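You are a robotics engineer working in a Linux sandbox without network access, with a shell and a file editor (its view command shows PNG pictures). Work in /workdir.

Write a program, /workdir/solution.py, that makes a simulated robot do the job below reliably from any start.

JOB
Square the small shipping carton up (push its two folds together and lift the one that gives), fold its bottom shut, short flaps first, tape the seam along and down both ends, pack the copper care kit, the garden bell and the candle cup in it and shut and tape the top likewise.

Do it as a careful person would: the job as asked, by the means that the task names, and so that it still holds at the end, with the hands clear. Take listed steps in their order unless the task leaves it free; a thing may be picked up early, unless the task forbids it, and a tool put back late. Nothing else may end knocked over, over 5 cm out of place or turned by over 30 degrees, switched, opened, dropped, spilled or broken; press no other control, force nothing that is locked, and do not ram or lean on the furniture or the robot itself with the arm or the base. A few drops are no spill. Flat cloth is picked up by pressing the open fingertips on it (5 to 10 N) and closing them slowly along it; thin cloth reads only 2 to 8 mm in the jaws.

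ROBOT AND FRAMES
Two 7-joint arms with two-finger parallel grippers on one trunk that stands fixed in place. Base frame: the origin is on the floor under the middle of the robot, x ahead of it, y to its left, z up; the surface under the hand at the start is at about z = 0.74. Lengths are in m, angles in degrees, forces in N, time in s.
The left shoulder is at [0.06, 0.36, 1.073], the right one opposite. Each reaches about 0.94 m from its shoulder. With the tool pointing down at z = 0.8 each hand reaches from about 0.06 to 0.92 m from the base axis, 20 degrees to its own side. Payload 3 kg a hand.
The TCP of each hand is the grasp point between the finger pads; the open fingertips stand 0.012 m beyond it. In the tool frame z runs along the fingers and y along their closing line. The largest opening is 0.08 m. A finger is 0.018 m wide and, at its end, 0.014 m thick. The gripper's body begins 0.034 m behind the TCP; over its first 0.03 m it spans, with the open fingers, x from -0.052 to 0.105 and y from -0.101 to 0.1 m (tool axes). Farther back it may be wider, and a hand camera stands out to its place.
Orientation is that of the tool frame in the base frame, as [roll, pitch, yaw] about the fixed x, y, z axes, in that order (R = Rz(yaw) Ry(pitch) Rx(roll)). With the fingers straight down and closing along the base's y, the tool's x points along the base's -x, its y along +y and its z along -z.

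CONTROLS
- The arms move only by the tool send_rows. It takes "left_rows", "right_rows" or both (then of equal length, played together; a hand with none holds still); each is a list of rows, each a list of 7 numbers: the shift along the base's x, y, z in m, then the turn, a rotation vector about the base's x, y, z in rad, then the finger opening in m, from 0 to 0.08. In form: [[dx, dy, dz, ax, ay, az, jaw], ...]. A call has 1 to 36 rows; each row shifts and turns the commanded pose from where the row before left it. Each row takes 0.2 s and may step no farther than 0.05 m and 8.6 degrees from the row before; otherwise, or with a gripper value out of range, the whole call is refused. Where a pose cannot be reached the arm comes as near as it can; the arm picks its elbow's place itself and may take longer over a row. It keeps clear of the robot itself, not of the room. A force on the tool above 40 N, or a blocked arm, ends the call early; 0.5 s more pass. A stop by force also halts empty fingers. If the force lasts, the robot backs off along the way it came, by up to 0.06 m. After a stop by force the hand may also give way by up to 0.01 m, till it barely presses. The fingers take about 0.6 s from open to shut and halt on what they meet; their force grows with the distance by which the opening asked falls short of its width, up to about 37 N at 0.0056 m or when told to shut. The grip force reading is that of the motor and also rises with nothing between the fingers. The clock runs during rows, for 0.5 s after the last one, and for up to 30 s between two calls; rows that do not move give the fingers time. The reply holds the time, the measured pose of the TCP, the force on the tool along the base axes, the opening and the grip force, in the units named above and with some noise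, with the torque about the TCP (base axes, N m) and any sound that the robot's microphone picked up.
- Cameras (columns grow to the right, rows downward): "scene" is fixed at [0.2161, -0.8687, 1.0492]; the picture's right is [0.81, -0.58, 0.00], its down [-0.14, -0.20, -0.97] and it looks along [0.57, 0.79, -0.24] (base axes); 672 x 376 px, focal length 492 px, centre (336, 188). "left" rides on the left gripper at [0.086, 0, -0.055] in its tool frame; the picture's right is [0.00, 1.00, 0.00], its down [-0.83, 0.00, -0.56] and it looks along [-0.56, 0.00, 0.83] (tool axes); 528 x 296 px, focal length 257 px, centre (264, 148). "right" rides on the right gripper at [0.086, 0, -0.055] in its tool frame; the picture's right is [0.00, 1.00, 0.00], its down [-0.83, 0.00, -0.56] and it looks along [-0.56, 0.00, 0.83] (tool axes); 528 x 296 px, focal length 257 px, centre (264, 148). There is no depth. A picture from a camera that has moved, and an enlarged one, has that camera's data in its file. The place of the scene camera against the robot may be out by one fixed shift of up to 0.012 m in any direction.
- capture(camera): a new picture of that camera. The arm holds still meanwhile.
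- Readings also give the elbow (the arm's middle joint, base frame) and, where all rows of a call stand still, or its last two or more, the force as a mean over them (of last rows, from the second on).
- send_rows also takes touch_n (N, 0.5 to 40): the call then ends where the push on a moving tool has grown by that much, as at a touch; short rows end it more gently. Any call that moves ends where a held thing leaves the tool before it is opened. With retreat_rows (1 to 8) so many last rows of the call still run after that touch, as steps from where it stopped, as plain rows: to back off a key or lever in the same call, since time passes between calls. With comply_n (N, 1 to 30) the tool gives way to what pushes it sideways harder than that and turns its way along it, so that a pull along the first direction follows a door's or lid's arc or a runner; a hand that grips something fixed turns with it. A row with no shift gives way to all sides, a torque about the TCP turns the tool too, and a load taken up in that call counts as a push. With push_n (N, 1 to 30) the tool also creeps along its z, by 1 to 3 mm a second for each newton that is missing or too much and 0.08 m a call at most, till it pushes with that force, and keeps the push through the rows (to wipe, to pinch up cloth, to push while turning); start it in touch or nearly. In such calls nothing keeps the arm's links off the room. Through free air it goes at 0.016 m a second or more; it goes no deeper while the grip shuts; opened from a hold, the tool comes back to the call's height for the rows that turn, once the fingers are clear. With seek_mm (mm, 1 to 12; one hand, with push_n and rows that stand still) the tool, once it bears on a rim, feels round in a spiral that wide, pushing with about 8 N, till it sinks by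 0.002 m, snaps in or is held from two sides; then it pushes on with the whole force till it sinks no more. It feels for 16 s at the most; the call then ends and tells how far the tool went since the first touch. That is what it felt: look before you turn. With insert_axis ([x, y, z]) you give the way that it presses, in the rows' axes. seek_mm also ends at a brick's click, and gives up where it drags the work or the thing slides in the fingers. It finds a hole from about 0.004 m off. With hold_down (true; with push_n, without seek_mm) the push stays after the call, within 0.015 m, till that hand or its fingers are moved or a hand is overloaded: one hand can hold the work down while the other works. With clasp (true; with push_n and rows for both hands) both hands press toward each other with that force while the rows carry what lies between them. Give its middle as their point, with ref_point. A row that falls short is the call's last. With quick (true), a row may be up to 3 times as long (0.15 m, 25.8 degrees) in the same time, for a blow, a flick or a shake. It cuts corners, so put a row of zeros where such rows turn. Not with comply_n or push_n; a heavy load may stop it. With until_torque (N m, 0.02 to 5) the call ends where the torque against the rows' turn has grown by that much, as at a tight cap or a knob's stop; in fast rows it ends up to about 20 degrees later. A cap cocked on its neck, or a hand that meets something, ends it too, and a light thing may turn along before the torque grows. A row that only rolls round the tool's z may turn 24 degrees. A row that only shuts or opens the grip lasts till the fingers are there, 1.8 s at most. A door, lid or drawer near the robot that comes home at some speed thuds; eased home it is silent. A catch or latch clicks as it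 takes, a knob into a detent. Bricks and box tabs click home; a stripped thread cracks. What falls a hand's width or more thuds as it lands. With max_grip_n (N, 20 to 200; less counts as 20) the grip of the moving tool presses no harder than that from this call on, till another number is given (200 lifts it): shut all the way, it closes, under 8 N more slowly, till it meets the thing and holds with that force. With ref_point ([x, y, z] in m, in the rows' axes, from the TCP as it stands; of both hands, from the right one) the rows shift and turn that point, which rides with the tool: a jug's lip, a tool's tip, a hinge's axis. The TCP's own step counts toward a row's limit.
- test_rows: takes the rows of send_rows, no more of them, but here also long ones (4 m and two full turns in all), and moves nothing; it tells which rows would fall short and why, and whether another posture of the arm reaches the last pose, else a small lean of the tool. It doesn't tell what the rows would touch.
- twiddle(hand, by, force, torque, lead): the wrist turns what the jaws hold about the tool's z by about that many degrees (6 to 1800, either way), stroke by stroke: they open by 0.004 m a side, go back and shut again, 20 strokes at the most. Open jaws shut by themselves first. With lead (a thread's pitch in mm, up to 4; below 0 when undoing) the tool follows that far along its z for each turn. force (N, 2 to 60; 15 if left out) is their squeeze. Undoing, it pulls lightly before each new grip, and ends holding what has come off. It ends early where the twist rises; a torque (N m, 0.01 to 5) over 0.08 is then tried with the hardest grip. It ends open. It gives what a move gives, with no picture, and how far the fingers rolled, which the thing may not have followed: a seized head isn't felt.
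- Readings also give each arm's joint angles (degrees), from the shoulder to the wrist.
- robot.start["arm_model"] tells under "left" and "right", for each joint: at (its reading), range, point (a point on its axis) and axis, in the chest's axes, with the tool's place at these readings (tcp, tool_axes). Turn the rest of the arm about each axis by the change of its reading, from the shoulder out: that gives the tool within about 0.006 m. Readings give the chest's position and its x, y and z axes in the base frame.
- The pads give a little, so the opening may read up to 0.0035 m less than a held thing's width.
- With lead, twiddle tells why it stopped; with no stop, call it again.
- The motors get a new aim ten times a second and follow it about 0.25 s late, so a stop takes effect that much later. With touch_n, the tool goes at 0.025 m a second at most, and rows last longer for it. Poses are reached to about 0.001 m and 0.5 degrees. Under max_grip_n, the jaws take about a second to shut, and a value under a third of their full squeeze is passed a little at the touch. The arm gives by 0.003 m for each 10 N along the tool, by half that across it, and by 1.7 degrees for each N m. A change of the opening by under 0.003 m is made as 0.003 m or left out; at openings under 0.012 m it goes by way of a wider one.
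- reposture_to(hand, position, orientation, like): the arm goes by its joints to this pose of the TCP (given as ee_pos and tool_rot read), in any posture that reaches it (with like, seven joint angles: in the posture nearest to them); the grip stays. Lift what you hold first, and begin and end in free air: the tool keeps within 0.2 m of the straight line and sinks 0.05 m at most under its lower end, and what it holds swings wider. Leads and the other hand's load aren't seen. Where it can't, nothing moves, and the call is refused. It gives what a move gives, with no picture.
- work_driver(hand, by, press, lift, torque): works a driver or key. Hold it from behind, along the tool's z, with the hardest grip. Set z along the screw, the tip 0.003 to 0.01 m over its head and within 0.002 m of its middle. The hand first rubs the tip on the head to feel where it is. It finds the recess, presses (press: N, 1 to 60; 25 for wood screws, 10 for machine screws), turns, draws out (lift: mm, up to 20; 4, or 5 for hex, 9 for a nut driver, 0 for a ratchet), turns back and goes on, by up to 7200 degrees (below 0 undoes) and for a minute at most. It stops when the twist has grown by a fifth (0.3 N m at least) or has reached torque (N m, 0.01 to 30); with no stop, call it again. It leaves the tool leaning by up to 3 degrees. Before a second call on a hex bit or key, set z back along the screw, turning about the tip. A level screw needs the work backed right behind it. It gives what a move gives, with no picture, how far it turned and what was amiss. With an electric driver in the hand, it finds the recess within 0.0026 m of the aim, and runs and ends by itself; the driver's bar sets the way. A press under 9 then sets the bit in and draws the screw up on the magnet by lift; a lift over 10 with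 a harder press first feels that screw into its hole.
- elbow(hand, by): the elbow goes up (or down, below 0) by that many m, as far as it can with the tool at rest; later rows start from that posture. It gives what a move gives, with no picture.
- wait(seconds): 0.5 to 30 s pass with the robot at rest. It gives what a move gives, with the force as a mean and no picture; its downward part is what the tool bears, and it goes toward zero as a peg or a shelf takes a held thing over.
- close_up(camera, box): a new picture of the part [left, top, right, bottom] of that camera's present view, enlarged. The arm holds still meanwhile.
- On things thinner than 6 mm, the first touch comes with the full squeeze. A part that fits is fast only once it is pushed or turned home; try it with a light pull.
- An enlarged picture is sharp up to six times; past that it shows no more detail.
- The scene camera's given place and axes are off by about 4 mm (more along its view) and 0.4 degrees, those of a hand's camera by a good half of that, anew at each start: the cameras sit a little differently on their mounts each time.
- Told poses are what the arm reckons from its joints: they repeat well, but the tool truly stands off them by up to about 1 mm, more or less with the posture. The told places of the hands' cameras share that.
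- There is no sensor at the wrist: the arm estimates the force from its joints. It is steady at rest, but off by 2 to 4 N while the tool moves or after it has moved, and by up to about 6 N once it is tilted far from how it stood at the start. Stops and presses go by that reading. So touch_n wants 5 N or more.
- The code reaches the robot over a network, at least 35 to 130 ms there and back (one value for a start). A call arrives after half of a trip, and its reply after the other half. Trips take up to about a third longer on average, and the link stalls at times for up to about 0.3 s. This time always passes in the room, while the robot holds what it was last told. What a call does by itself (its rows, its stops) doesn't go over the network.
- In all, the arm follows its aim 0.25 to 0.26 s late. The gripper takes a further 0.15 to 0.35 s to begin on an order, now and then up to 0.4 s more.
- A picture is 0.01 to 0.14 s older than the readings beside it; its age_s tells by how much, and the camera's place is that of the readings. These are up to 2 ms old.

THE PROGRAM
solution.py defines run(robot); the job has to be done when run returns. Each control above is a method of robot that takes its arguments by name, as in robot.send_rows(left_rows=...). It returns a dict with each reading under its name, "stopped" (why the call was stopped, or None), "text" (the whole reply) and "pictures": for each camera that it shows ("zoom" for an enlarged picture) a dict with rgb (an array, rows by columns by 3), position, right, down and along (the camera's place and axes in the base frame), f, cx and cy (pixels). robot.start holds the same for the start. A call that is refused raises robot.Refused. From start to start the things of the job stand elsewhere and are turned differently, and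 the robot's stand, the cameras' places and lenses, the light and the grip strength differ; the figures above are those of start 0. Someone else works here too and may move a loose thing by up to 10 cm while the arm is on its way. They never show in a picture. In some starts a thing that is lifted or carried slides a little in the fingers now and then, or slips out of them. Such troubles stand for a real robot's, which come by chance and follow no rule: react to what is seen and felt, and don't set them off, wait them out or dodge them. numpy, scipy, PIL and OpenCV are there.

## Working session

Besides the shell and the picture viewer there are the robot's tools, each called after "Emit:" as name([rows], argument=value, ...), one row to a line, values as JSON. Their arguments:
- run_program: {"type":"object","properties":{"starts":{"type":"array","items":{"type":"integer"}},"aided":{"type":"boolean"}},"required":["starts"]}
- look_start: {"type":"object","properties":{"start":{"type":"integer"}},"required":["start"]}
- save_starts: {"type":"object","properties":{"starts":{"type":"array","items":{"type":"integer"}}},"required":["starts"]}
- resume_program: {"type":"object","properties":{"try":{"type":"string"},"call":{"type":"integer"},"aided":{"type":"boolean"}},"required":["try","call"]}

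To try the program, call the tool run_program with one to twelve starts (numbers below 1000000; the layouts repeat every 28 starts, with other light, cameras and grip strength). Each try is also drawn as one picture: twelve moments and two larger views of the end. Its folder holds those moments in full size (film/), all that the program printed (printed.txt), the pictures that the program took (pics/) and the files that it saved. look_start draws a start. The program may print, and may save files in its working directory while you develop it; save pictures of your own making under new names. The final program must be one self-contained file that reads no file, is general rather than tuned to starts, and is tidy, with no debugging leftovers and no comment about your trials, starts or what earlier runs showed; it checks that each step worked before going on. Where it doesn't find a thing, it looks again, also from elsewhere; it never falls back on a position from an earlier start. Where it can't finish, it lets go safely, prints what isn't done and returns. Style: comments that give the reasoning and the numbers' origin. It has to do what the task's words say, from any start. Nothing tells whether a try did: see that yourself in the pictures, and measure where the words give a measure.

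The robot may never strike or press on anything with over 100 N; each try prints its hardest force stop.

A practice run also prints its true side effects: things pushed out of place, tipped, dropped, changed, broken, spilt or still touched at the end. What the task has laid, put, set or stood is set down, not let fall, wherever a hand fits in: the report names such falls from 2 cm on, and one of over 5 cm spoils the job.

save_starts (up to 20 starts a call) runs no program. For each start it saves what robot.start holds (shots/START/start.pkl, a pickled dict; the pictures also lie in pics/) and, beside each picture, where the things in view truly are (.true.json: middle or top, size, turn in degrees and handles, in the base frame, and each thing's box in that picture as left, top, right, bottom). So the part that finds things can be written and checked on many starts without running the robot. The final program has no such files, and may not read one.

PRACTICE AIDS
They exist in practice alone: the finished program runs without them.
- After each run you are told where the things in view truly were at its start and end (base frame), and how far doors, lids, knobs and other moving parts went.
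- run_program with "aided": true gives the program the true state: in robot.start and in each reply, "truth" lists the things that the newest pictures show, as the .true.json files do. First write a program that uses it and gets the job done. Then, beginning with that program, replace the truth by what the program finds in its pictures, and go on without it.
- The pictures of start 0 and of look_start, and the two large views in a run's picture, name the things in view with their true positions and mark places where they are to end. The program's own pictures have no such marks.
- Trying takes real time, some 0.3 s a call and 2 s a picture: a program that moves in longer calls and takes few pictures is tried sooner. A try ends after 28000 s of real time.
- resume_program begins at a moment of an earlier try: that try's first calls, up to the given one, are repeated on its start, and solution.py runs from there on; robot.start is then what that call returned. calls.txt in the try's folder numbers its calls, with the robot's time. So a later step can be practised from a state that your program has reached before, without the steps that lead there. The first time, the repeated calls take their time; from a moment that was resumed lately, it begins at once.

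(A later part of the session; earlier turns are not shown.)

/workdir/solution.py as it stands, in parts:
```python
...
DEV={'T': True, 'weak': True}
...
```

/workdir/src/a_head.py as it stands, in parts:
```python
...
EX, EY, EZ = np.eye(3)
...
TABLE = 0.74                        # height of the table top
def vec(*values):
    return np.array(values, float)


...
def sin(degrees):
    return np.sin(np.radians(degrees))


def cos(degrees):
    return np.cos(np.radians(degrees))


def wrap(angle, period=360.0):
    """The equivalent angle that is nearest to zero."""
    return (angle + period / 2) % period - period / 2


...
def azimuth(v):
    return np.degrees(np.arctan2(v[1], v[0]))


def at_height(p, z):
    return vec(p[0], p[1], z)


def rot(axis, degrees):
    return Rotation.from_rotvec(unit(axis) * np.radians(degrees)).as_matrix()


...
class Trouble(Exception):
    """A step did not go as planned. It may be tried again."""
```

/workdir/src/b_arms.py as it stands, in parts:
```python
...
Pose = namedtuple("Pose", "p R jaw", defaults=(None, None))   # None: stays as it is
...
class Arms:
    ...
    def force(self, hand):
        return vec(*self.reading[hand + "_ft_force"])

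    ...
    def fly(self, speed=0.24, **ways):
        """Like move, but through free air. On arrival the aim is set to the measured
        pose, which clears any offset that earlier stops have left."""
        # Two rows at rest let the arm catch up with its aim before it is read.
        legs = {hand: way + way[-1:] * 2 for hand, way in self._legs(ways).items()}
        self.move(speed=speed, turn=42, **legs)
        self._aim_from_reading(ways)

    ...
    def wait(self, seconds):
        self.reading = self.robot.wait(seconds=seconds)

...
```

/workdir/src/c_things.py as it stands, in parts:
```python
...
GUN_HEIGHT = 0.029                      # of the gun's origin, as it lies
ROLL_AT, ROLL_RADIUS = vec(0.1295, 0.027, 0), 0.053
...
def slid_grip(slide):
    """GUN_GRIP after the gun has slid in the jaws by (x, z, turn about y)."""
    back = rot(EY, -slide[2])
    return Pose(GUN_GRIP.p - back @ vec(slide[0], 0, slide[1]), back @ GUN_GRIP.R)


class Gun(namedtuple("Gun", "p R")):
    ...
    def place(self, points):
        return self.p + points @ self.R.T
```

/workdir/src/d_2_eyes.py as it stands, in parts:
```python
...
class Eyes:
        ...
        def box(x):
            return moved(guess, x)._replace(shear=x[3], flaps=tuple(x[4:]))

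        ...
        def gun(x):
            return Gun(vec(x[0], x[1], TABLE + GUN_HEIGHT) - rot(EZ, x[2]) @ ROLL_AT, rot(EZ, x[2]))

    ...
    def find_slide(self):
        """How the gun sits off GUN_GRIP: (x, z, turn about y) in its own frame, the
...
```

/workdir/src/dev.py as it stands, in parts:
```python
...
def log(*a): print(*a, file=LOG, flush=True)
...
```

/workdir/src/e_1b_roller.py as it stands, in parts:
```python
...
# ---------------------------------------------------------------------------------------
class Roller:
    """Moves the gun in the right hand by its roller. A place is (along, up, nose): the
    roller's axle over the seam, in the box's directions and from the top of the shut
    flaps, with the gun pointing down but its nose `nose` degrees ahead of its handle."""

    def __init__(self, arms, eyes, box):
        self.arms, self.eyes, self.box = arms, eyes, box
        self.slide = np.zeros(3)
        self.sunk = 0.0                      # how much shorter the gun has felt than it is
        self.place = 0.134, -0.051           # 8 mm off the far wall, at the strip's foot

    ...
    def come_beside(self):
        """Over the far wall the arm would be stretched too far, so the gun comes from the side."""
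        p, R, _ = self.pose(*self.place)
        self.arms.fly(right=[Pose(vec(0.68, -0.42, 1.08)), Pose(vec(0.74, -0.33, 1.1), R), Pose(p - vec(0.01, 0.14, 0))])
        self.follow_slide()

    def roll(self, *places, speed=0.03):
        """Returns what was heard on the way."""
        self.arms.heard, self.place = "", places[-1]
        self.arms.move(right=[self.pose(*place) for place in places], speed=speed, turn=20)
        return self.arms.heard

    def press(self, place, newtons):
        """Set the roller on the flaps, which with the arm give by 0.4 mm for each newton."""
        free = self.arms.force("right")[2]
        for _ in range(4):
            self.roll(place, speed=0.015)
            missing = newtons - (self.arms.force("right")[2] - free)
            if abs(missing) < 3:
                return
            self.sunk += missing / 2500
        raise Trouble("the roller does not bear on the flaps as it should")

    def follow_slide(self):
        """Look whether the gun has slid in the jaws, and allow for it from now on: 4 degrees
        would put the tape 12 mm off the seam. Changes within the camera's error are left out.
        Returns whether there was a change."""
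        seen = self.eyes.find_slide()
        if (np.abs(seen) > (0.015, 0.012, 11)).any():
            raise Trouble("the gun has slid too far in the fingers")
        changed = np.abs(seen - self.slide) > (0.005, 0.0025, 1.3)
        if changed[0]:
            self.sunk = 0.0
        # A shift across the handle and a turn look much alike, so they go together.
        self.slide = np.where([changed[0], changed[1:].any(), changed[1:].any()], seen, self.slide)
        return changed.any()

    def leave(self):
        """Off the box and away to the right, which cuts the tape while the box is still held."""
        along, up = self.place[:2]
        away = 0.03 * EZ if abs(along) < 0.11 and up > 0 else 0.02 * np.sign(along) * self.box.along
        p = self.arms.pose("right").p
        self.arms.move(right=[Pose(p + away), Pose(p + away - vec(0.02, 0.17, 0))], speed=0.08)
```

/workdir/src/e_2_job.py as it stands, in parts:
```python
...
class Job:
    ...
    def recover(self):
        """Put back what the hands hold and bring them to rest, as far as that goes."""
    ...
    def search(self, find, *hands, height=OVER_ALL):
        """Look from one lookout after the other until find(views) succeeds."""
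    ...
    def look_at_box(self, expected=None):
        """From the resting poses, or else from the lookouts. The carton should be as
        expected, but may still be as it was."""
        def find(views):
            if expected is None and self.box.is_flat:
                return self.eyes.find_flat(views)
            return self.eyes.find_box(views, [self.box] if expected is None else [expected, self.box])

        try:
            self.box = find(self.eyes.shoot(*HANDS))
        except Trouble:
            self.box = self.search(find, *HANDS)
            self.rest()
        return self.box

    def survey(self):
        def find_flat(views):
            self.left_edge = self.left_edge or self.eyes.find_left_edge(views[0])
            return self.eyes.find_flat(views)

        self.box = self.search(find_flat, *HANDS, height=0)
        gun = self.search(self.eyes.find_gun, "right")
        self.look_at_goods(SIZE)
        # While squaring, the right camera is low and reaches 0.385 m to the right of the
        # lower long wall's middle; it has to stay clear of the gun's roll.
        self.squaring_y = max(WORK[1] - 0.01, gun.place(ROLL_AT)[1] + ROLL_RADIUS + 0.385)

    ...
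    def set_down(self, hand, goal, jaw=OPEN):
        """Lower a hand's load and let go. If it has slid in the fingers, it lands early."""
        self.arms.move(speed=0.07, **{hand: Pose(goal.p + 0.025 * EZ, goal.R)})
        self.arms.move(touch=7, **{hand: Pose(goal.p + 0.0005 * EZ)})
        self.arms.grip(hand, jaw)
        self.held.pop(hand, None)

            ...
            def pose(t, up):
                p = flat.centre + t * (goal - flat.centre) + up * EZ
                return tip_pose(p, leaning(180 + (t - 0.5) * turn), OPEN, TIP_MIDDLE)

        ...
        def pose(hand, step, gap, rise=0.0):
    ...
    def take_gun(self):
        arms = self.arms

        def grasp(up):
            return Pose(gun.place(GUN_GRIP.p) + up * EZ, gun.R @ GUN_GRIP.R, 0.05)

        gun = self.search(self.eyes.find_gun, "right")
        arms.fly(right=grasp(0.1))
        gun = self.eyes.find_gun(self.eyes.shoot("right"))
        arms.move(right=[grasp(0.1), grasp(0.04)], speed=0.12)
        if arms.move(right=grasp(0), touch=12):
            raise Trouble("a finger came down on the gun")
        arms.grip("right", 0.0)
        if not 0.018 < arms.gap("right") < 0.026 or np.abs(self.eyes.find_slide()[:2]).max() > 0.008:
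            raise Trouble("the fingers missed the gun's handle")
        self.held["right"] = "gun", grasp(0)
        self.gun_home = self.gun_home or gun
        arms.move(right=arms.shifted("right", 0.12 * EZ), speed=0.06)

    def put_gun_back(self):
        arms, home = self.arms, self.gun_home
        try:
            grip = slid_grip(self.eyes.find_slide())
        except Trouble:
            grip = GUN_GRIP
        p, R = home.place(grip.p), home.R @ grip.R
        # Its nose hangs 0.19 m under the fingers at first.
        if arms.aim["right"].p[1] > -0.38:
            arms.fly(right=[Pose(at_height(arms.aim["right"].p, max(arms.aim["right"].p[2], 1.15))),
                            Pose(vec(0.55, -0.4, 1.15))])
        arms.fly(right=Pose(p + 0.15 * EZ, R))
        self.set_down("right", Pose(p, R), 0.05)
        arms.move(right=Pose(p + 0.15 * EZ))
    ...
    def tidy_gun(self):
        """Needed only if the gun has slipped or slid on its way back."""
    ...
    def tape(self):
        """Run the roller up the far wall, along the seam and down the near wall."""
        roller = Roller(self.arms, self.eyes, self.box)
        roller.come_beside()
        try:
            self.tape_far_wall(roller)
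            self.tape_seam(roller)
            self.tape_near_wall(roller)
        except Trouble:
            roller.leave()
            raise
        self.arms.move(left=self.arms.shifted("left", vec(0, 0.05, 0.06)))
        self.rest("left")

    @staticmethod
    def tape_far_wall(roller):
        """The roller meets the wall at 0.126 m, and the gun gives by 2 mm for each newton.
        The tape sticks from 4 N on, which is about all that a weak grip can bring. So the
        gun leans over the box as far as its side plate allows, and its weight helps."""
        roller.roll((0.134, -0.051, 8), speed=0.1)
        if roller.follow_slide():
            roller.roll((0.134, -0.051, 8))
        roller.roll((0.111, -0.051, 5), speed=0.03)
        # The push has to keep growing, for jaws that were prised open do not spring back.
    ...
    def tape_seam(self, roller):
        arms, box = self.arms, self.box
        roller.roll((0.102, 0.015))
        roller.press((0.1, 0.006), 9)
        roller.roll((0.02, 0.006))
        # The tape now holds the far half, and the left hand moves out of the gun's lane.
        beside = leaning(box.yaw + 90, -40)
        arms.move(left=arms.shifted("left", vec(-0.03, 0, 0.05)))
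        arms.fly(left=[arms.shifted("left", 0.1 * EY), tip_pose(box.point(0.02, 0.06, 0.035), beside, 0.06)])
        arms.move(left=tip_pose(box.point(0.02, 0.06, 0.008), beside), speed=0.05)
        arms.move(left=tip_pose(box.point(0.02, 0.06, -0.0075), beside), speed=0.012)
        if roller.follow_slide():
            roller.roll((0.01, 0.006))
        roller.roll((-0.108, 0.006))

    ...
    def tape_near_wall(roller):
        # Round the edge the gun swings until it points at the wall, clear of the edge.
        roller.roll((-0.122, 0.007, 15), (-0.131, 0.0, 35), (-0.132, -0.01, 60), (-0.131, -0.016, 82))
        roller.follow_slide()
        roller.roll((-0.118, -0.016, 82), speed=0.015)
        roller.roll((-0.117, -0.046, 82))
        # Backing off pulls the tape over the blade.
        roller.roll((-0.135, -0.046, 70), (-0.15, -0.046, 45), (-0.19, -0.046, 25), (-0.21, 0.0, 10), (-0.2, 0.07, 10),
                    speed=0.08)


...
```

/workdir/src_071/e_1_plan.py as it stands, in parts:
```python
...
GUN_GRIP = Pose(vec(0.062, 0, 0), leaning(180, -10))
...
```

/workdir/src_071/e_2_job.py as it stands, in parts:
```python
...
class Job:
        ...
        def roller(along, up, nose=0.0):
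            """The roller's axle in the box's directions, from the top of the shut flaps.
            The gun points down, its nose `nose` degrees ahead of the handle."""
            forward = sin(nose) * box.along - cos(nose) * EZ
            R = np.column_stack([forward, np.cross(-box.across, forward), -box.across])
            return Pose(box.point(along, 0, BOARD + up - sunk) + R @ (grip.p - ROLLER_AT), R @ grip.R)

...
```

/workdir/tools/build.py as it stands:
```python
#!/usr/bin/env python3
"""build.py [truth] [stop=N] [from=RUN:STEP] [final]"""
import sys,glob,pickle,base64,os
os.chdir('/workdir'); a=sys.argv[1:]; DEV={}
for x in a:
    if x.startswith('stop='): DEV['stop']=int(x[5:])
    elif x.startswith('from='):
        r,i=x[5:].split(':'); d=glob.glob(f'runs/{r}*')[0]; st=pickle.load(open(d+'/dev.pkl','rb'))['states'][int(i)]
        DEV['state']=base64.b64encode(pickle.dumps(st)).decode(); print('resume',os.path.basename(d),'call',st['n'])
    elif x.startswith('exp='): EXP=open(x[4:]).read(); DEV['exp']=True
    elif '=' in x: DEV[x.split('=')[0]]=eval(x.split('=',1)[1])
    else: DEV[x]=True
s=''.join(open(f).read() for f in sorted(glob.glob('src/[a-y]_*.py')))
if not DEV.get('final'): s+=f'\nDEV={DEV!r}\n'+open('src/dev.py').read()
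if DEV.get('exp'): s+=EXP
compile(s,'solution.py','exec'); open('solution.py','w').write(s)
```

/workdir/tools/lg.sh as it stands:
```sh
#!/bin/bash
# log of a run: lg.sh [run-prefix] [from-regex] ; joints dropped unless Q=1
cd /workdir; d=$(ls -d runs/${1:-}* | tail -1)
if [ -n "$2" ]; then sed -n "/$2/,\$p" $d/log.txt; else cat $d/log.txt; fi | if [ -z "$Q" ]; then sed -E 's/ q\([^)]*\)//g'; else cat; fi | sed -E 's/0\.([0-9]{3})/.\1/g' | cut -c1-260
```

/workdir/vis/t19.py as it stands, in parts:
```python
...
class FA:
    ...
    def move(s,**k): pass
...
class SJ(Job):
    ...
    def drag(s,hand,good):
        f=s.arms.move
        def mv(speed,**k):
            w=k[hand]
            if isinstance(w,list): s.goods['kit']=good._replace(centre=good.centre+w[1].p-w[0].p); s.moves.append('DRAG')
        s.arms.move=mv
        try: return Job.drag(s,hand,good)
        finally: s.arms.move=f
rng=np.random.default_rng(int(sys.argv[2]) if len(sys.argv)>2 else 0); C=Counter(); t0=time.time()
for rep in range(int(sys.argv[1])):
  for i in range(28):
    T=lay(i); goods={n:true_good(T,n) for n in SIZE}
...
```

View /workdir/runs/082_start26/film.png

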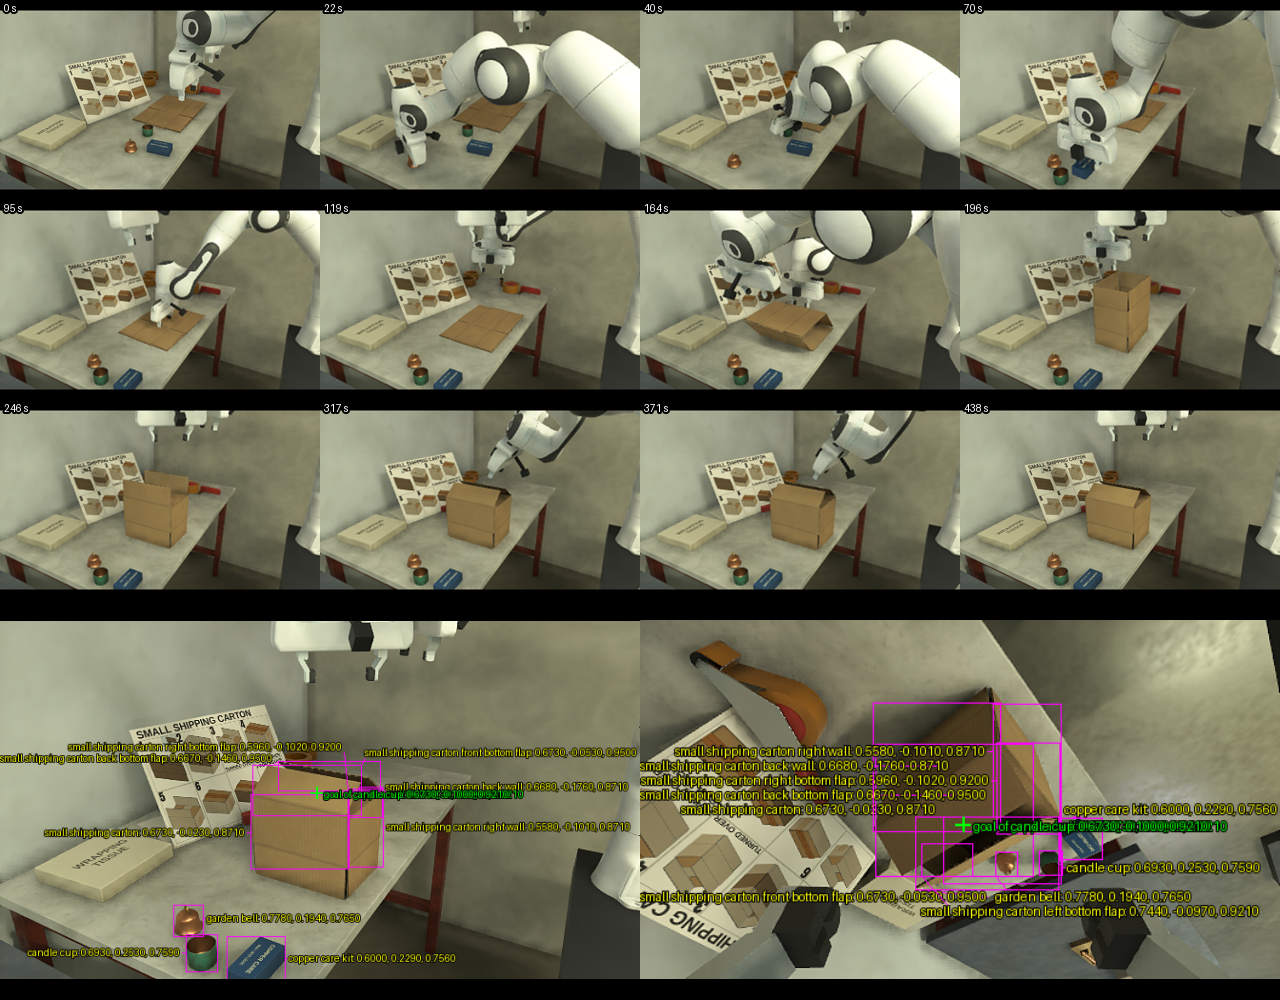

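```bash
cd /workdir; cp -r src src_082; cat src/e_1_plan.py; python3 - <<'EOF'
s=open('src/e_2_job.py').read()
old=s[s.index("        self.held[\"right\"] = \"gun\", grasp(0)\n"):s.index("        gun = self.search(self.eyes.find_gun, \"right\")\n        if np.linalg.norm(gun.place(ROLL_AT)")]
new='''        self.held["right"] = "gun", grasp(0)
        self.gun_home = self.gun_home or gun
        way = gun_way(gun, GUN_GRIP, 0.05)
        arms.move(right=way[0], speed=0.06)
        arms.fly(right=way[1:])

    def put_gun_back(self):
        arms, home = self.arms, self.gun_home
        try:
            grip, clearance = slid_grip(self.eyes.find_slide()), 0.05
        except Trouble:
            grip, clearance = GUN_GRIP, 0.17        # it may hang lower by its handle's length
        goal = Pose(home.place(grip.p), home.R @ grip.R)
        arms.fly(right=gun_way(home, grip, clearance)[::-1])
        self.set_down("right", goal, 0.05)
        arms.move(right=Pose(goal.p + 0.15 * EZ))
'''
s=s.replace(old,new)
old=s[s.index("        except Trouble:\n            roller.leave()"):s.index("    @staticmethod\n    def tape_far_wall")]
s=s.replace(old,"        finally:\n            roller.leave()\n\n")
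s=s.replace("""        roller.roll((-0.135, -0.046, 70), (-0.15, -0.046, 45), (-0.19, -0.046, 25), (-0.21, 0.0, 10), (-0.2, 0.07, 10),
                    speed=0.08)
""","""        roller.roll((-0.135, -0.046, 70), (-0.15, -0.046, 45), (-0.17, -0.046, 25), speed=0.08)
""")
open('src/e_2_job.py','w').write(s)
s=open('src/e_1b_roller.py').read()
s=s.replace('''class Roller:
''','''def gun_way(gun, grip, clearance):
    """The hand's poses from over a lying gun to where it hangs nose down to the right of
    the box. As it is turned, its nose (0.187 m from the fingers) stays `clearance` over
    the table, so it cannot fall far."""
    start, yaw = gun.place(GUN_GRIP.p), azimuth(gun.R[:, 0])
    way = []
    for t in np.linspace(0, 1, 7):
        early, tilt = min(1.5 * t, 1.0), 90 * t
        R = rot(EZ, yaw + early * wrap(-90 - yaw)) @ rot(EY, tilt)
        p = at_height(start + early * (vec(0.72, -0.4, 0) - start),
                      TABLE + clearance + 0.187 * sin(tilt) + GUN_HEIGHT * cos(tilt))
        way.append(Pose(p + R @ (grip.p - GUN_GRIP.p), R @ grip.R))
    return way


class Roller:
''')
s=s.replace('''        p, R, _ = self.pose(*self.place)
        self.arms.fly(right=[Pose(vec(0.68, -0.42, 1.08)), Pose(vec(0.74, -0.33, 1.1), R), Pose(p - vec(0.01, 0.14, 0))])
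''','''        p, R, _ = self.pose(*self.place)
        self.arms.fly(right=Pose(p - vec(0.01, 0.14, 0), R))
''')
s=s.replace("self.place = 0.134, -0.051           # 8 mm off the far wall, at the strip's foot","self.place = 0.134, -0.051, 8        # 8 mm off the far wall, at the strip's foot")
s=s.replace("self.arms.move(right=[Pose(p + away), Pose(p + away - vec(0.02, 0.17, 0))], speed=0.08)","self.arms.move(right=[Pose(p + away), Pose(p + away - vec(0.01, 0.17, 0))], speed=0.1)")
open('src/e_1b_roller.py','w').write(s)
EOF
python3 tools/build.py from=082_start22:6 stop=7 T weak
```

```text
# ---------------------------------------------------------------------------------------
# Places, and the planning of grasps
# ---------------------------------------------------------------------------------------
# The box stands here: within both arms' reach, with room to turn it over in front of the
# leaflet, and where the right wrist can follow the tape gun down both of its ends.
WORK = vec(0.68, -0.10, TABLE)
# The hands rest where their cameras see the box from the front left and the front right.
REST = {hand: view_pose(WORK + 0.12 * EZ, -50 * SIDE[hand], 39, 0.5) for hand in HANDS}
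REST_JOINTS = {"left": (8, -5, 22, 106, 3, 74, -21), "right": (2, -17, 6, 118, 5, 75, -43)}
# Views of each hand's half of the table. The later ones are for what the first one misses.
LOOKOUTS = {
    "left": [view_pose(vec(x, y, TABLE), turn, slant, 0.57) for x, y, turn, slant in
             ((0.75, 0.12, 0, 22), (0.82, 0.26, 0, 30), (0.80, -0.02, -25, 30), (0.62, 0.12, -40, 15))],
    "right": [view_pose(vec(x, y, TABLE), turn, slant, 0.55) for x, y, turn, slant in
              ((0.79, -0.48, 0, 27), (0.82, -0.64, -15, 32), (0.80, -0.30, 15, 30), (0.62, -0.48, 30, 15))]}
LEFT_ASIDE = Pose(vec(0.5, 0.48, 1.15), DOWN)      # out of the right arm's way
OVER_ALL = 1.06     # a TCP this high clears the highest flap, 0.26 m over the table

# How the goods are held for packing and where they go. All three are stacked in the 70 mm
# strip that the top's short flaps do not sweep: the kit across the bottom, the bell and
# the cup on it. The hand only fits into the box with its bar along the seam and its camera
# over a long wall, and the leans lift the camera over that wall.
# ahead, up: the TCP from the good's foot; across, height: the TCP in the box.
Packing = namedtuple("Packing", "ahead up lean box_lean across height")
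PACKING = {"kit": Packing(0.028, 0.030, 18, 30, -0.030, 0.052),
           "bell": Packing(0.0, 0.024, 28, 28, -0.033, 0.061),
           "cup": Packing(0.0, 0.038, 6, 6, 0.022, 0.075)}
# The goods wait in a row, with room for a finger between them; by preference in this
# order, which has the tallest one farthest from the left wrist.
SLOTS = {"kit": 0.60, "cup": 0.69, "bell": 0.78}
NEAR = 0.72         # this far from its shoulder a hand still takes things in any direction

Obstacle = namedtuple("Obstacle", "centre yaw size round")


def block_points(low, high):
    axes = [np.linspace(a, b, 2 + int((b - a) / 0.015)) for a, b in zip(low, high)]
    return np.stack(np.meshgrid(*axes), -1).reshape(-1, 3)


# The open hand in its tool frame: fingers, bar, motor and camera.
HAND_POINTS = np.vstack([
    block_points((-0.009, 0.036, -0.034), (0.009, 0.054, 0.012)),
    block_points((-0.009, -0.054, -0.034), (0.009, -0.036, 0.012)),
    block_points((-0.024, -0.101, -0.064), (0.024, 0.101, -0.034)),
    block_points((-0.052, -0.03, -0.1), (-0.03, 0.03, -0.06)),
    block_points((0.074, -0.02, -0.086), (0.113, 0.02, -0.047))])


def distance_to(points, thing):
    """How far points are beside or above a thing on the table (negative: inside it)."""
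    local = (points - thing.centre) @ rot(EZ, thing.yaw)
    if thing.round:
        beside = np.hypot(local[:, 0], local[:, 1]) - thing.size[0] / 2
    else:
        beside = (np.abs(local[:, :2]) - vec(*thing.size[:2]) / 2).max(axis=1)
    return np.maximum(beside, local[:, 2] - thing.size[2])


def clearance(pose, obstacles):
    """The least distance between the open hand and the obstacles or, for all but the
    fingers, the table. The leaflet leans back from x = 0.91, or from behind the good."""
    points = HAND_POINTS @ pose.R.T + pose.p
    body = points[HAND_POINTS[:, 2] < -0.033]
    behind = max(0.91, pose.p[0] + 0.06) + 0.3 * (body[:, 2] - TABLE) - body[:, 0]
    return min([body[:, 2].min() - TABLE, behind.min()] + [distance_to(points, o).min() for o in obstacles])


def outward(hand, p):
    """The level way from a shoulder to a point."""
    return at_height(p - SHOULDER[hand], 0)


def strain(hand, pose):
    """0 where an arm reaches a pose with ease, 1 near its limits (from the arm model):
    0.715 m from the shoulder to the wrist, which is 0.207 m behind the TCP and 0.088 m off
    the tool's axis; the ends of the last joint; and the end of the one before it, which
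    lets the fingers lean outward by 30 degrees at 0.55 m and by 45 degrees at 0.65 m."""
    to_shoulder = SHOULDER[hand] - (pose.p - 0.207 * pose.R[:, 2])
    axial = to_shoulder @ pose.R[:, 2]
    stretch = np.hypot(axial, np.linalg.norm(to_shoulder - axial * pose.R[:, 2]) - 0.088)
    twist = SIDE[hand] * swing_twist(hand, pose.R)[1]
    out = outward(hand, pose.p)
    bend = np.degrees(np.arcsin(unit(out) @ pose.R[:, 2])) - 150 * (np.linalg.norm(out) - 0.55)
    return max(0.0, (stretch - 0.64) / 0.055, (twist - 75) / 25, (-190 - twist) / 30, (bend - 20) / 10)


def footprint(thing):
    corners = np.array([(x, y, 0) for x in (-0.5, 0, 0.5) for y in (-0.5, 0, 0.5)]) * thing.size
    return corners @ rot(EZ, thing.yaw).T + thing.centre


def room_around(good, obstacles):
    return min([0.05] + [distance_to(footprint(good), obstacle).min() for obstacle in obstacles])


def grasps(hand, good, ahead, up, leans, obstacles):
    """Ways to take a good, the best first, as (pose, toward, lean)."""
    rated = []
    for toward in np.arange(-180, 180, 15) if good.round else (good.yaw, good.yaw + 180):
        for lean in leans:
            pose = Pose(good.centre + ahead * heading(toward) + up * EZ, leaning(toward, lean), OPEN)
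            room = clearance(pose, obstacles)
            load = max(strain(hand, pose), strain(hand, pose._replace(p=pose.p + 0.1 * EZ)))
            if room > 0.003 and load < 1.4:
                cost = load + max(0.0, 0.02 - room) / 0.01 + abs(lean) / 100
                rated.append((cost + abs(wrap(toward + 90)) / 1000, pose, toward, lean))
    return [entry[1:] for entry in sorted(rated, key=lambda entry: entry[0])]


def transfers(hand, good, places, obstacles):
    """Ways to bring a good to one of the places, the best first, as (grasp, goal).
    A good at the very end of the reach is taken with the tips of the fingers."""
    usual = grasps(hand, good, 0.0, 0.024, (0, 10, 20, 30, 40), obstacles)
    utmost = grasps(hand, good, 0.016 - good.size[0] / 2, packing(good).up, (45,), obstacles)
    for grasp, toward, lean in usual[:8] + utmost[:3]:
        turns = (0, -30, 30, -60, 60, -90, 90) if good.round else (wrap(-90 - toward), wrap(90 - toward))
        for place in places:
            for turn in sorted(turns, key=abs):
                goal = Pose(place.centre + rot(EZ, turn) @ (grasp.p - good.centre), leaning(toward + turn, lean))
                if strain(hand, goal) < 0.9 and clearance(goal, obstacles) > 0.008:
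                    yield grasp, goal
                    break


def packing(good):
    """A cup that lies on its side has to be held lower, by its widest part."""
    how = PACKING[good.name]
    lower = 0.012 if good.tipped and good.name == "cup" else 0.0
    return how._replace(up=how.up - lower, height=how.height - lower)
resume 082_start22 call 140
```

Emit:
resume_program(try="082_start22", call=140, aided=true)

```text
start 22: the program ran to its end; ended at 377 s after 62 calls; force stops 0; side effects: none; picture: runs/083_start22/film.png
truly, at the start (base frame, m): small shipping carton middle [0.72, -0.118, 0.742], turned -84.0 degrees; copper care kit middle [0.812, 0.212, 0.756], turned -77.0 degrees; small shipping carton inside top [0.671, -0.123, 0.818], turned -84.0 degrees; garden bell middle [0.645, 0.044, 0.765], turned -82.0 degrees; candle cup middle [0.613, 0.189, 0.759], turned -146.0 degrees; small shipping carton back bottom flap middle [0.643, -0.277, 0.751], turned to 0.0 degrees (shut 90.0, open 0.0); small shipping carton right bottom flap middle [0.65, -0.311, 0.744], turned to -0.0 degrees (shut 90.0, open 0.0); small shipping carton back wall middle [0.736, -0.267, 0.751], turned to 178.0 degrees (shut 90.0, open 0.0); small shipping carton right wall middle [0.74, -0.302, 0.744], turned to 2.0 degrees (shut 90.0, open 0.0); small shipping carton front bottom flap middle [0.627, -0.128, 0.742], turned to 0.0 degrees (shut 90.0, open 0.0); red tape gun middle [0.7, -0.458, 0.769], turned 11.0 degrees; small shipping carton left bottom flap middle [0.627, -0.093, 0.748], turned to 0.0 degrees (shut 90.0, open 0.0); small shipping carton left wall middle [0.717, -0.083, 0.748], turned to 2.0 degrees (shut 90.0, open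 0.0); small shipping carton back top flap middle [0.829, -0.257, 0.751], turned to 0.0 degrees (shut 90.0, open 0.0); small shipping carton front top flap middle [0.814, -0.108, 0.742], turned to 0.0 degrees (shut 90.0, open 0.0); small shipping carton left top flap middle [0.806, -0.074, 0.748], turned to 0.0 degrees (shut 90.0, open 0.0)
truly, at the end (base frame, m): small shipping carton middle [0.684, -0.023, 0.871], turned -179.0 degrees; copper care kit middle [0.601, 0.301, 0.756], turned -90.0 degrees; small shipping carton inside top [0.686, -0.099, 0.921], turned -179.0 degrees; garden bell middle [0.781, 0.342, 0.765], turned -82.0 degrees; candle cup middle [0.693, 0.291, 0.759], turned -146.0 degrees; small shipping carton right bottom flap middle [0.609, -0.102, 0.919], turned to 96.3 degrees (shut 90.0, open 0.0); small shipping carton back bottom flap middle [0.68, -0.138, 0.927], turned to 90.2 degrees (shut 90.0, open 0.0); small shipping carton front bottom flap middle [0.685, -0.061, 0.927], turned to 90.4 degrees (shut 90.0, open 0.0); small shipping carton back wall middle [0.68, -0.176, 0.871], turned to 92.6 degrees (shut 90.0, open 0.0); small shipping carton right wall middle [0.571, -0.101, 0.871], turned to 87.4 degrees (shut 90.0, open 0.0)
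truly, parts that move: small shipping carton back bottom flap turns from 90 (shut) to 0 (open) degrees: 0 at the start, -4.3 to 90.5 on the way, 90.2 at the end; small shipping carton right bottom flap turns from 90 (shut) to 0 (open) degrees: -0 at the start, -0 to 162.5 on the way, 96.3 at the end; small shipping carton back wall turns from 90 (shut) to 0 (open) degrees: 178 at the start, 49.8 to 178 on the way, 92.6 at the end; small shipping carton right wall turns from 90 (shut) to 0 (open) degrees: 2 at the start, 2 to 130.2 on the way, 87.4 at the end; small shipping carton front bottom flap turns from 90 (shut) to 0 (open) degrees: 0 at the start, 0 to 90.4 on the way, 90.4 at the end; small shipping carton left bottom flap turns from 90 (shut) to 0 (open) degrees: 0 at the start, 0 to 156.5 on the way, 93.1 at the end; small shipping carton left wall turns from 90 (shut) to 0 (open) degrees: 2 at the start, 2 to 130.2 on the way, 87.4 at the end; small shipping carton back top flap turns from 90 (shut) to 0 (open) degrees: 0 at the start, -0.4 to 1.3 on the way, 1.1 at the end
ok 7 calls 202
```

```bash
cd /workdir; Q=1 tools/lg.sh 083 | grep -vE "find_gun|has_moved|hold_seam|rest:" | sed -E 's/T\([^)]*\) //' | cut -c1-190
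```

```text
== 6 tape the bottom (call 140)
150 [270] seal:1700 R p(.535 -.271 1.202) F(-1 1 0) g79.9/0 q(4 -17 5 119 5 74 -43) 
151 [273] take_gun:1739<seal:1700 R p(.619 -.480 1.165) F(0 1 -0) g79.9/0 q(-8 6 -4 95 -1 86 -12) 
153 [276] take_gun:1740<seal:1700 R p(.673 -.479 .869) F(-0 -1 -0) g50.0/0 q(-11 26 -0 118 9 27 -30) 
155 [277] take_gun:1742<seal:1700 R p(.672 -.480 .809) F(-0 1 -0) g50.0/0 q(-12 33 1 117 10 21 -32) 
156 [280] take_gun:1743<seal:1700 R p(.672 -.480 .769) F(0 0 -1) g50.0/0 q(-13 39 2 115 10 17 -32) 
157 [282] take_gun:1745<seal:1700 R p(.672 -.479 .769) F(-2 -1 -0) g22.1/19 q(-12 39 2 115 10 17 -32) 
   > find_slide (2.5 -0.7 0.5) met 0.96 true (0.5 -0.3 0.2)
159 [284] take_gun:1751<seal:1700 R p(.672 -.480 .819) F(-2 0 -6) g22.1/19 q(-12 32 1 117 9 22 -31) 
160 [289] take_gun:1752<seal:1700 R p(.720 -.401 .977) F(-1 2 -8) g22.1/18 q(-23 45 2 82 67 100 49) 
161 [291] come_beside:1058<tape:1780 R p(.813 -.239 1.056) F(-1 1 -7) g22.1/18 q(-12 49 9 67 73 87 57) 
   > find_slide (-5.8 1.5 7.2) met 0.33 true (2.6 -0.3 7.9)
163 [294] tape_far_wall:1793<tape:1782 R p(.825 -.098 1.051) F(-2 2 -6) g22.1/19 q(0 50 10 64 70 72 62) 
   > find_slide (-1.4 -0.1 7.9) met 0.40 true (2.5 -1.0 8.5)
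165 [295] tape_far_wall:1796<tape:1782 R p(.813 -.099 1.052) F(6 3 -7) g22.8/22 q(2 47 8 68 72 73 62) heard: rip
166 [297] tape_far_wall:1798<tape:1782 R p(.791 -.100 1.098) F(6 2 -4) g24.1/23 q(1 38 8 76 73 72 60) heard: rip
167 [299] tape_far_wall:1800<tape:1782 R p(.810 -.098 1.117) F(-0 2 -5) g22.8/18 q(2 43 8 66 71 75 70) 
   > find_slide (4.4 -2.0 7.3) met 0.42 true (4.6 -1.0 7.4)
169 [300] tape_seam:1805<tape:1783 R p(.816 -.100 1.124) F(-4 1 -6) g22.1/19 q(2 46 8 61 69 78 77) 
170 [302] press:1071<tape_seam:1806 R p(.815 -.100 1.118) F(-2 2 1) g22.1/19 q(2 46 8 62 70 77 76) heard: rip
171 [305] tape_seam:1807<tape:1783 R p(.734 -.101 1.118) F(0 2 0) g22.1/19 q(-0 28 9 89 74 74 66) heard: rip, rip
172 [306] tape_seam:1810<tape:1783 L p(.574 -.100 .982) F(1 -0 -1) g59.5/0 q(32 23 14 108 -46 36 78) 
173 [310] tape_seam:1811<tape:1783 L p(.701 -.039 .975) F(-0 0 -1) g59.5/0 q(-19 55 60 91 -14 37 -61) 
174 [312] tape_seam:1812<tape:1783 L p(.702 -.039 .949) F(-1 -0 0) g59.5/0 q(-18 57 59 91 -14 36 -62) 
175 [314] tape_seam:1813<tape:1783 L p(.701 -.039 .943) F(-4 0 16) g59.5/0 q(-18 58 59 91 -14 35 -62) 
   > find_slide (1.8 -0.4 7.3) met 0.44 true (4.9 -0.8 7.5)
177 [319] tape_seam:1816<tape:1783 R p(.606 -.103 1.117) F(0 2 2) g22.1/19 q(-1 7 10 119 79 72 58) heard: rip, rip, rip
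178 [327] tape_near_wall:1821<tape:1784 R p(.423 -.104 1.048) F(-2 0 -6) g22.1/19 q(4 -20 13 161 110 67 -18) 
179 [330] tape_near_wall:1821<tape:1784 R p(.378 -.105 .970) F(-1 2 -6) g22.1/19 q(3 -8 14 169 122 79 -65) 
   > find_slide (-0.5 0.5 6.4) met 0.35 true (4.9 -0.7 7.2)
181 [332] tape_near_wall:1823<tape:1784 R p(.389 -.105 .970) F(-11 -0 -6) g22.4/20 q(2 -6 13 167 121 78 -64) heard: rip
182 [334] tape_near_wall:1824<tape:1784 R p(.390 -.104 .940) F(-10 1 -5) g22.4/21 q(2 1 13 165 120 80 -70) heard: rip
183 [338] tape_near_wall:1826<tape:1784 R p(.466 -.104 1.060) F(-2 3 -8) g22.1/19 q(3 -14 11 150 96 66 19) 
184 [340] leave:1097<tape:1786 R p(.436 -.276 1.059) F(-2 3 -7) g22.1/20 q(-10 -18 -6 154 71 83 17) heard: snap
   > find_slide (0.2 -1.2 7.1) met 0.47 true (4.6 -0.4 6.6)
186 [347] put_gun_back:1761<seal:1702 R p(.672 -.481 .819) F(0 -0 -5) g22.1/18 q(-14 32 4 121 21 12 -42) 
187 [348] set_down:1337<put_gun_back:1762 R p(.672 -.480 .796) F(-1 -2 -6) g22.1/19 q(-15 35 5 120 22 10 -44) 
188 [350] set_down:1338<put_gun_back:1762 R p(.672 -.480 .772) F(-0 0 -4) g22.1/18 q(-16 38 6 118 22 8 -45) 
189 [351] set_down:1339<put_gun_back:1762 R p(.672 -.480 .771) F(-0 -2 -0) g50.0/0 q(-16 38 6 118 22 8 -45) 
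190 [354] put_gun_back:1763<seal:1702 R p(.673 -.480 .920) F(-2 -1 -2) g50.0/0 q(-12 19 1 122 17 24 -38) 
191 [356] put_gun_back:1764<seal:1702 R p(.620 -.480 1.165) F(-0 3 2) g79.9/0 q(-9 6 -3 95 -1 85 -12) 
   > find_box inverted (.6825 -.0987) yaw 1.3 shear 2.6 flaps (104 96 88 94) met 0.93 err (0.3 0.6) 0.3 true shear 2.6 flaps (93 96 90 90) tilt 90
197 [365] is_sealed:1714<seal:1705 L p(.459 -.075 1.129) F(2 -0 -2) g79.6/0 q(15 1 34 112 -9 60 43) 
   > is_taped True
200 [372] is_sealed:1714<seal:1705 R p(.812 -.115 1.017) F(-2 -1 -2) g79.9/0 q(11 37 11 80 -19 44 -152) 
   > is_taped True
```

```bash
cd /workdir; python3 - <<'EOF'
s=open('src/e_1b_roller.py').read()
a=s.index("    def roll(self"); b=s.index("    def follow_slide")
s=s[:a]+'''    def roll(self, *places, speed=0.03):
        self.place = places[-1]
        self.arms.move(right=[self.pose(*place) for place in places], speed=speed, turn=20)

    def press(self, place, normal):
        """Set the roller with 9 N on a face of the box, which with the arm gives by 0.4 mm
        for each newton. Returns whether that force was reached."""
        free = self.arms.force("right")
        for _ in range(4):
            self.roll(place, speed=0.015)
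            missing = 9 - (self.arms.force("right") - free) @ normal
            if abs(missing) < 3:
                return True
            self.sunk += missing / 2500
        return False

'''+s[b:]
s=s.replace("changed = np.abs(seen - self.slide) > (0.005, 0.0025, 1.3)","changed = np.abs(seen - self.slide) > (0.009, 0.0025, 1.3)")
s=s.replace("if (np.abs(seen) > (0.015, 0.012, 11)).any():","if (np.abs(seen) > (0.018, 0.012, 11)).any():")
open('src/e_1b_roller.py','w').write(s)
s=open('src/e_2_job.py').read()
s=s.replace('''        roller.press((0.1, 0.006), 9)
''','''        if not roller.press((0.1, 0.006), EZ):
            raise Trouble("the roller does not bear on the flaps as it should")
        if "snap" in arms.heard:
            raise Trouble("the tape has torn at the far edge")
''')
s=s.replace('''        roller.come_beside()
        try:''','''        roller.come_beside()
        self.arms.heard = ""
        try:''')
s=s.replace('''    @staticmethod
    def tape_near_wall(roller):''','''    def tape_near_wall(self, roller):''')
s=s.replace('''        roller.roll((-0.118, -0.016, 82), speed=0.015)
''','''        roller.press((-0.118, -0.016, 82), -self.box.along)
''')
s=s.replace("(-0.15, -0.046, 45), (-0.17, -0.046, 25), speed=0.08)","(-0.15, -0.046, 45), (-0.2, -0.046, 25), speed=0.08)")
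s=s.replace("grip, clearance = GUN_GRIP, 0.17        # it may hang lower by its handle's length","grip, clearance = slid_grip((0.05, 0, 0)), 0.12       # somewhere along the handle")
open('src/e_2_job.py','w').write(s)
EOF
cat > ex/t8.py <<'EOF'
def experiment(job, spy):
    a = job.arms; G = globals(); real = G['gun_way']
    for k in DEV['ks']:
        G['gun_way'] = lambda *x: real(*x)[:k + 1] + real(*x)[k:k + 1]
        job.take_gun(); G['gun_way'] = real
        a.grip('right', 0.032); a.wait(1.5); a.grip('right', 0.0); job.recover()
        try: job.search(job.eyes.find_gun, 'right')
        except Trouble: pass
        t = spy.truth['red tape gun']; log('DROP', k, t['centre'], t['yaw'], t['tilt'])
        try: job.tidy_gun()
        except Trouble as e: log('DROP fail', e); job.recover(); break
EOF
python3 tools/build.py from=082_start22:6 exp=ex/t8.py "ks=(0,1,2,3,4,5,6)"
```

```text
resume 082_start22 call 140
```

Emit:
resume_program(try="082_start22", call=140, aided=true)

```text
start 22: the program ran to its end; ended at 585 s after 196 calls; force stops 0; side effects: none; picture: runs/084_start22/film.png
truly, at the start (base frame, m): small shipping carton middle [0.72, -0.118, 0.742], turned -84.0 degrees; copper care kit middle [0.812, 0.212, 0.756], turned -77.0 degrees; small shipping carton inside top [0.671, -0.123, 0.818], turned -84.0 degrees; garden bell middle [0.645, 0.044, 0.765], turned -82.0 degrees; candle cup middle [0.613, 0.189, 0.759], turned -146.0 degrees; small shipping carton back bottom flap middle [0.643, -0.277, 0.751], turned to 0.0 degrees (shut 90.0, open 0.0); small shipping carton right bottom flap middle [0.65, -0.311, 0.744], turned to -0.0 degrees (shut 90.0, open 0.0); small shipping carton back wall middle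 [0.736, -0.267, 0.751], turned to 178.0 degrees (shut 90.0, open 0.0); small shipping carton right wall middle [0.74, -0.302, 0.744], turned to 2.0 degrees (shut 90.0, open 0.0); small shipping carton front bottom flap middle [0.627, -0.128, 0.742], turned to 0.0 degrees (shut 90.0, open 0.0); red tape gun middle [0.7, -0.458, 0.769], turned 11.0 degrees; small shipping carton left bottom flap middle [0.627, -0.093, 0.748], turned to 0.0 degrees (shut 90.0, open 0.0); small shipping carton left wall middle [0.717, -0.083, 0.748], turned to 2.0 degrees (shut 90.0, open 0.0); small shipping carton back top flap middle [0.829, -0.257, 0.751], turned to 0.0 degrees (shut 90.0, open 0.0); small shipping carton front top flap middle [0.814, -0.108, 0.742], turned to 0.0 degrees (shut 90.0, open 0.0); small shipping carton left top flap middle [0.806, -0.074, 0.748], turned to 0.0 degrees (shut 90.0, open 0.0)
truly, at the end (base frame, m): small shipping carton middle [0.684, -0.024, 0.871], turned -180.0 degrees; copper care kit middle [0.601, 0.301, 0.756], turned -90.0 degrees; garden bell middle [0.781, 0.342, 0.765], turned -82.0 degrees; candle cup middle [0.693, 0.291, 0.759], turned -146.0 degrees; small shipping carton back bottom flap middle [0.679, -0.147, 0.95], turned to 53.0 degrees (shut 90.0, open 0.0); small shipping carton front bottom flap middle [0.685, -0.055, 0.95], turned to 52.8 degrees (shut 90.0, open 0.0); small shipping carton right bottom flap middle [0.608, -0.103, 0.919], turned to 96.4 degrees (shut 90.0, open 0.0); small shipping carton back wall middle [0.679, -0.178, 0.871], turned to 92.4 degrees (shut 90.0, open 0.0); small shipping carton right wall middle [0.57, -0.101, 0.871], turned to 87.6 degrees (shut 90.0, open 0.0); small shipping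 carton left bottom flap middle [0.756, -0.099, 0.921], turned to 93.1 degrees (shut 90.0, open 0.0)
truly, parts that move: small shipping carton back bottom flap turns from 90 (shut) to 0 (open) degrees: 0 at the start, 0 to 53 on the way, 53 at the end; small shipping carton right bottom flap turns from 90 (shut) to 0 (open) degrees: -0 at the start, -0 to 96.4 on the way, 96.4 at the end; small shipping carton back wall turns from 90 (shut) to 0 (open) degrees: 178 at the start, 92.4 to 178 on the way, 92.4 at the end; small shipping carton right wall turns from 90 (shut) to 0 (open) degrees: 2 at the start, 2 to 87.6 on the way, 87.6 at the end; small shipping carton front bottom flap turns from 90 (shut) to 0 (open) degrees: 0 at the start, 0 to 52.8 on the way, 52.8 at the end; small shipping carton left bottom flap turns from 90 (shut) to 0 (open) degrees: 0 at the start, 0 to 93.1 on the way, 93.1 at the end; small shipping carton left wall turns from 90 (shut) to 0 (open) degrees: 2 at the start, 2 to 2 on the way, 2 at the end; small shipping carton back top flap turns from 90 (shut) to 0 (open) degrees: 0 at the start, 0 to 0.4 on the way, 0.4 at the end
ok 16 calls 336
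```

```bash
cd /workdir; tools/lg.sh 084 | grep -E "DROP|stopped|out of reach|TROUBLE" | cut -c1-250
```

```text
DROP 0 [.691, -.476, .769] 11.0 0
DROP 1 [.699, -.465, .769] -13.0 0
DROP 2 [.671, -.462, .769] -41.0 0
DROP 3 [.654, -0.38, .769] -52.0 0
   > find_gun TROUBLE the tape gun is not in sight met 0.31
   > find_gun TROUBLE the tape gun is not in sight met 0.14
   > find_gun TROUBLE the tape gun is not in sight met 0.18
   > find_gun TROUBLE the tape gun is not in sight met 0.23
DROP 4 [.955, -.334, .767] -58.0 176
   > find_gun TROUBLE the tape gun is not in sight met 0.30
   > find_gun TROUBLE the tape gun is not in sight met 0.14
   > find_gun TROUBLE the tape gun is not in sight met 0.17
   > find_gun TROUBLE the tape gun is not in sight met 0.16
DROP fail the tape gun is not in sight
```

```bash
cd /workdir; sed -i 's/vec(0.72, -0.4, 0) - start/vec(0.64, -0.42, 0) - start/' src/e_1b_roller.py; python3 tools/build.py T
```

```text
(no output)
```

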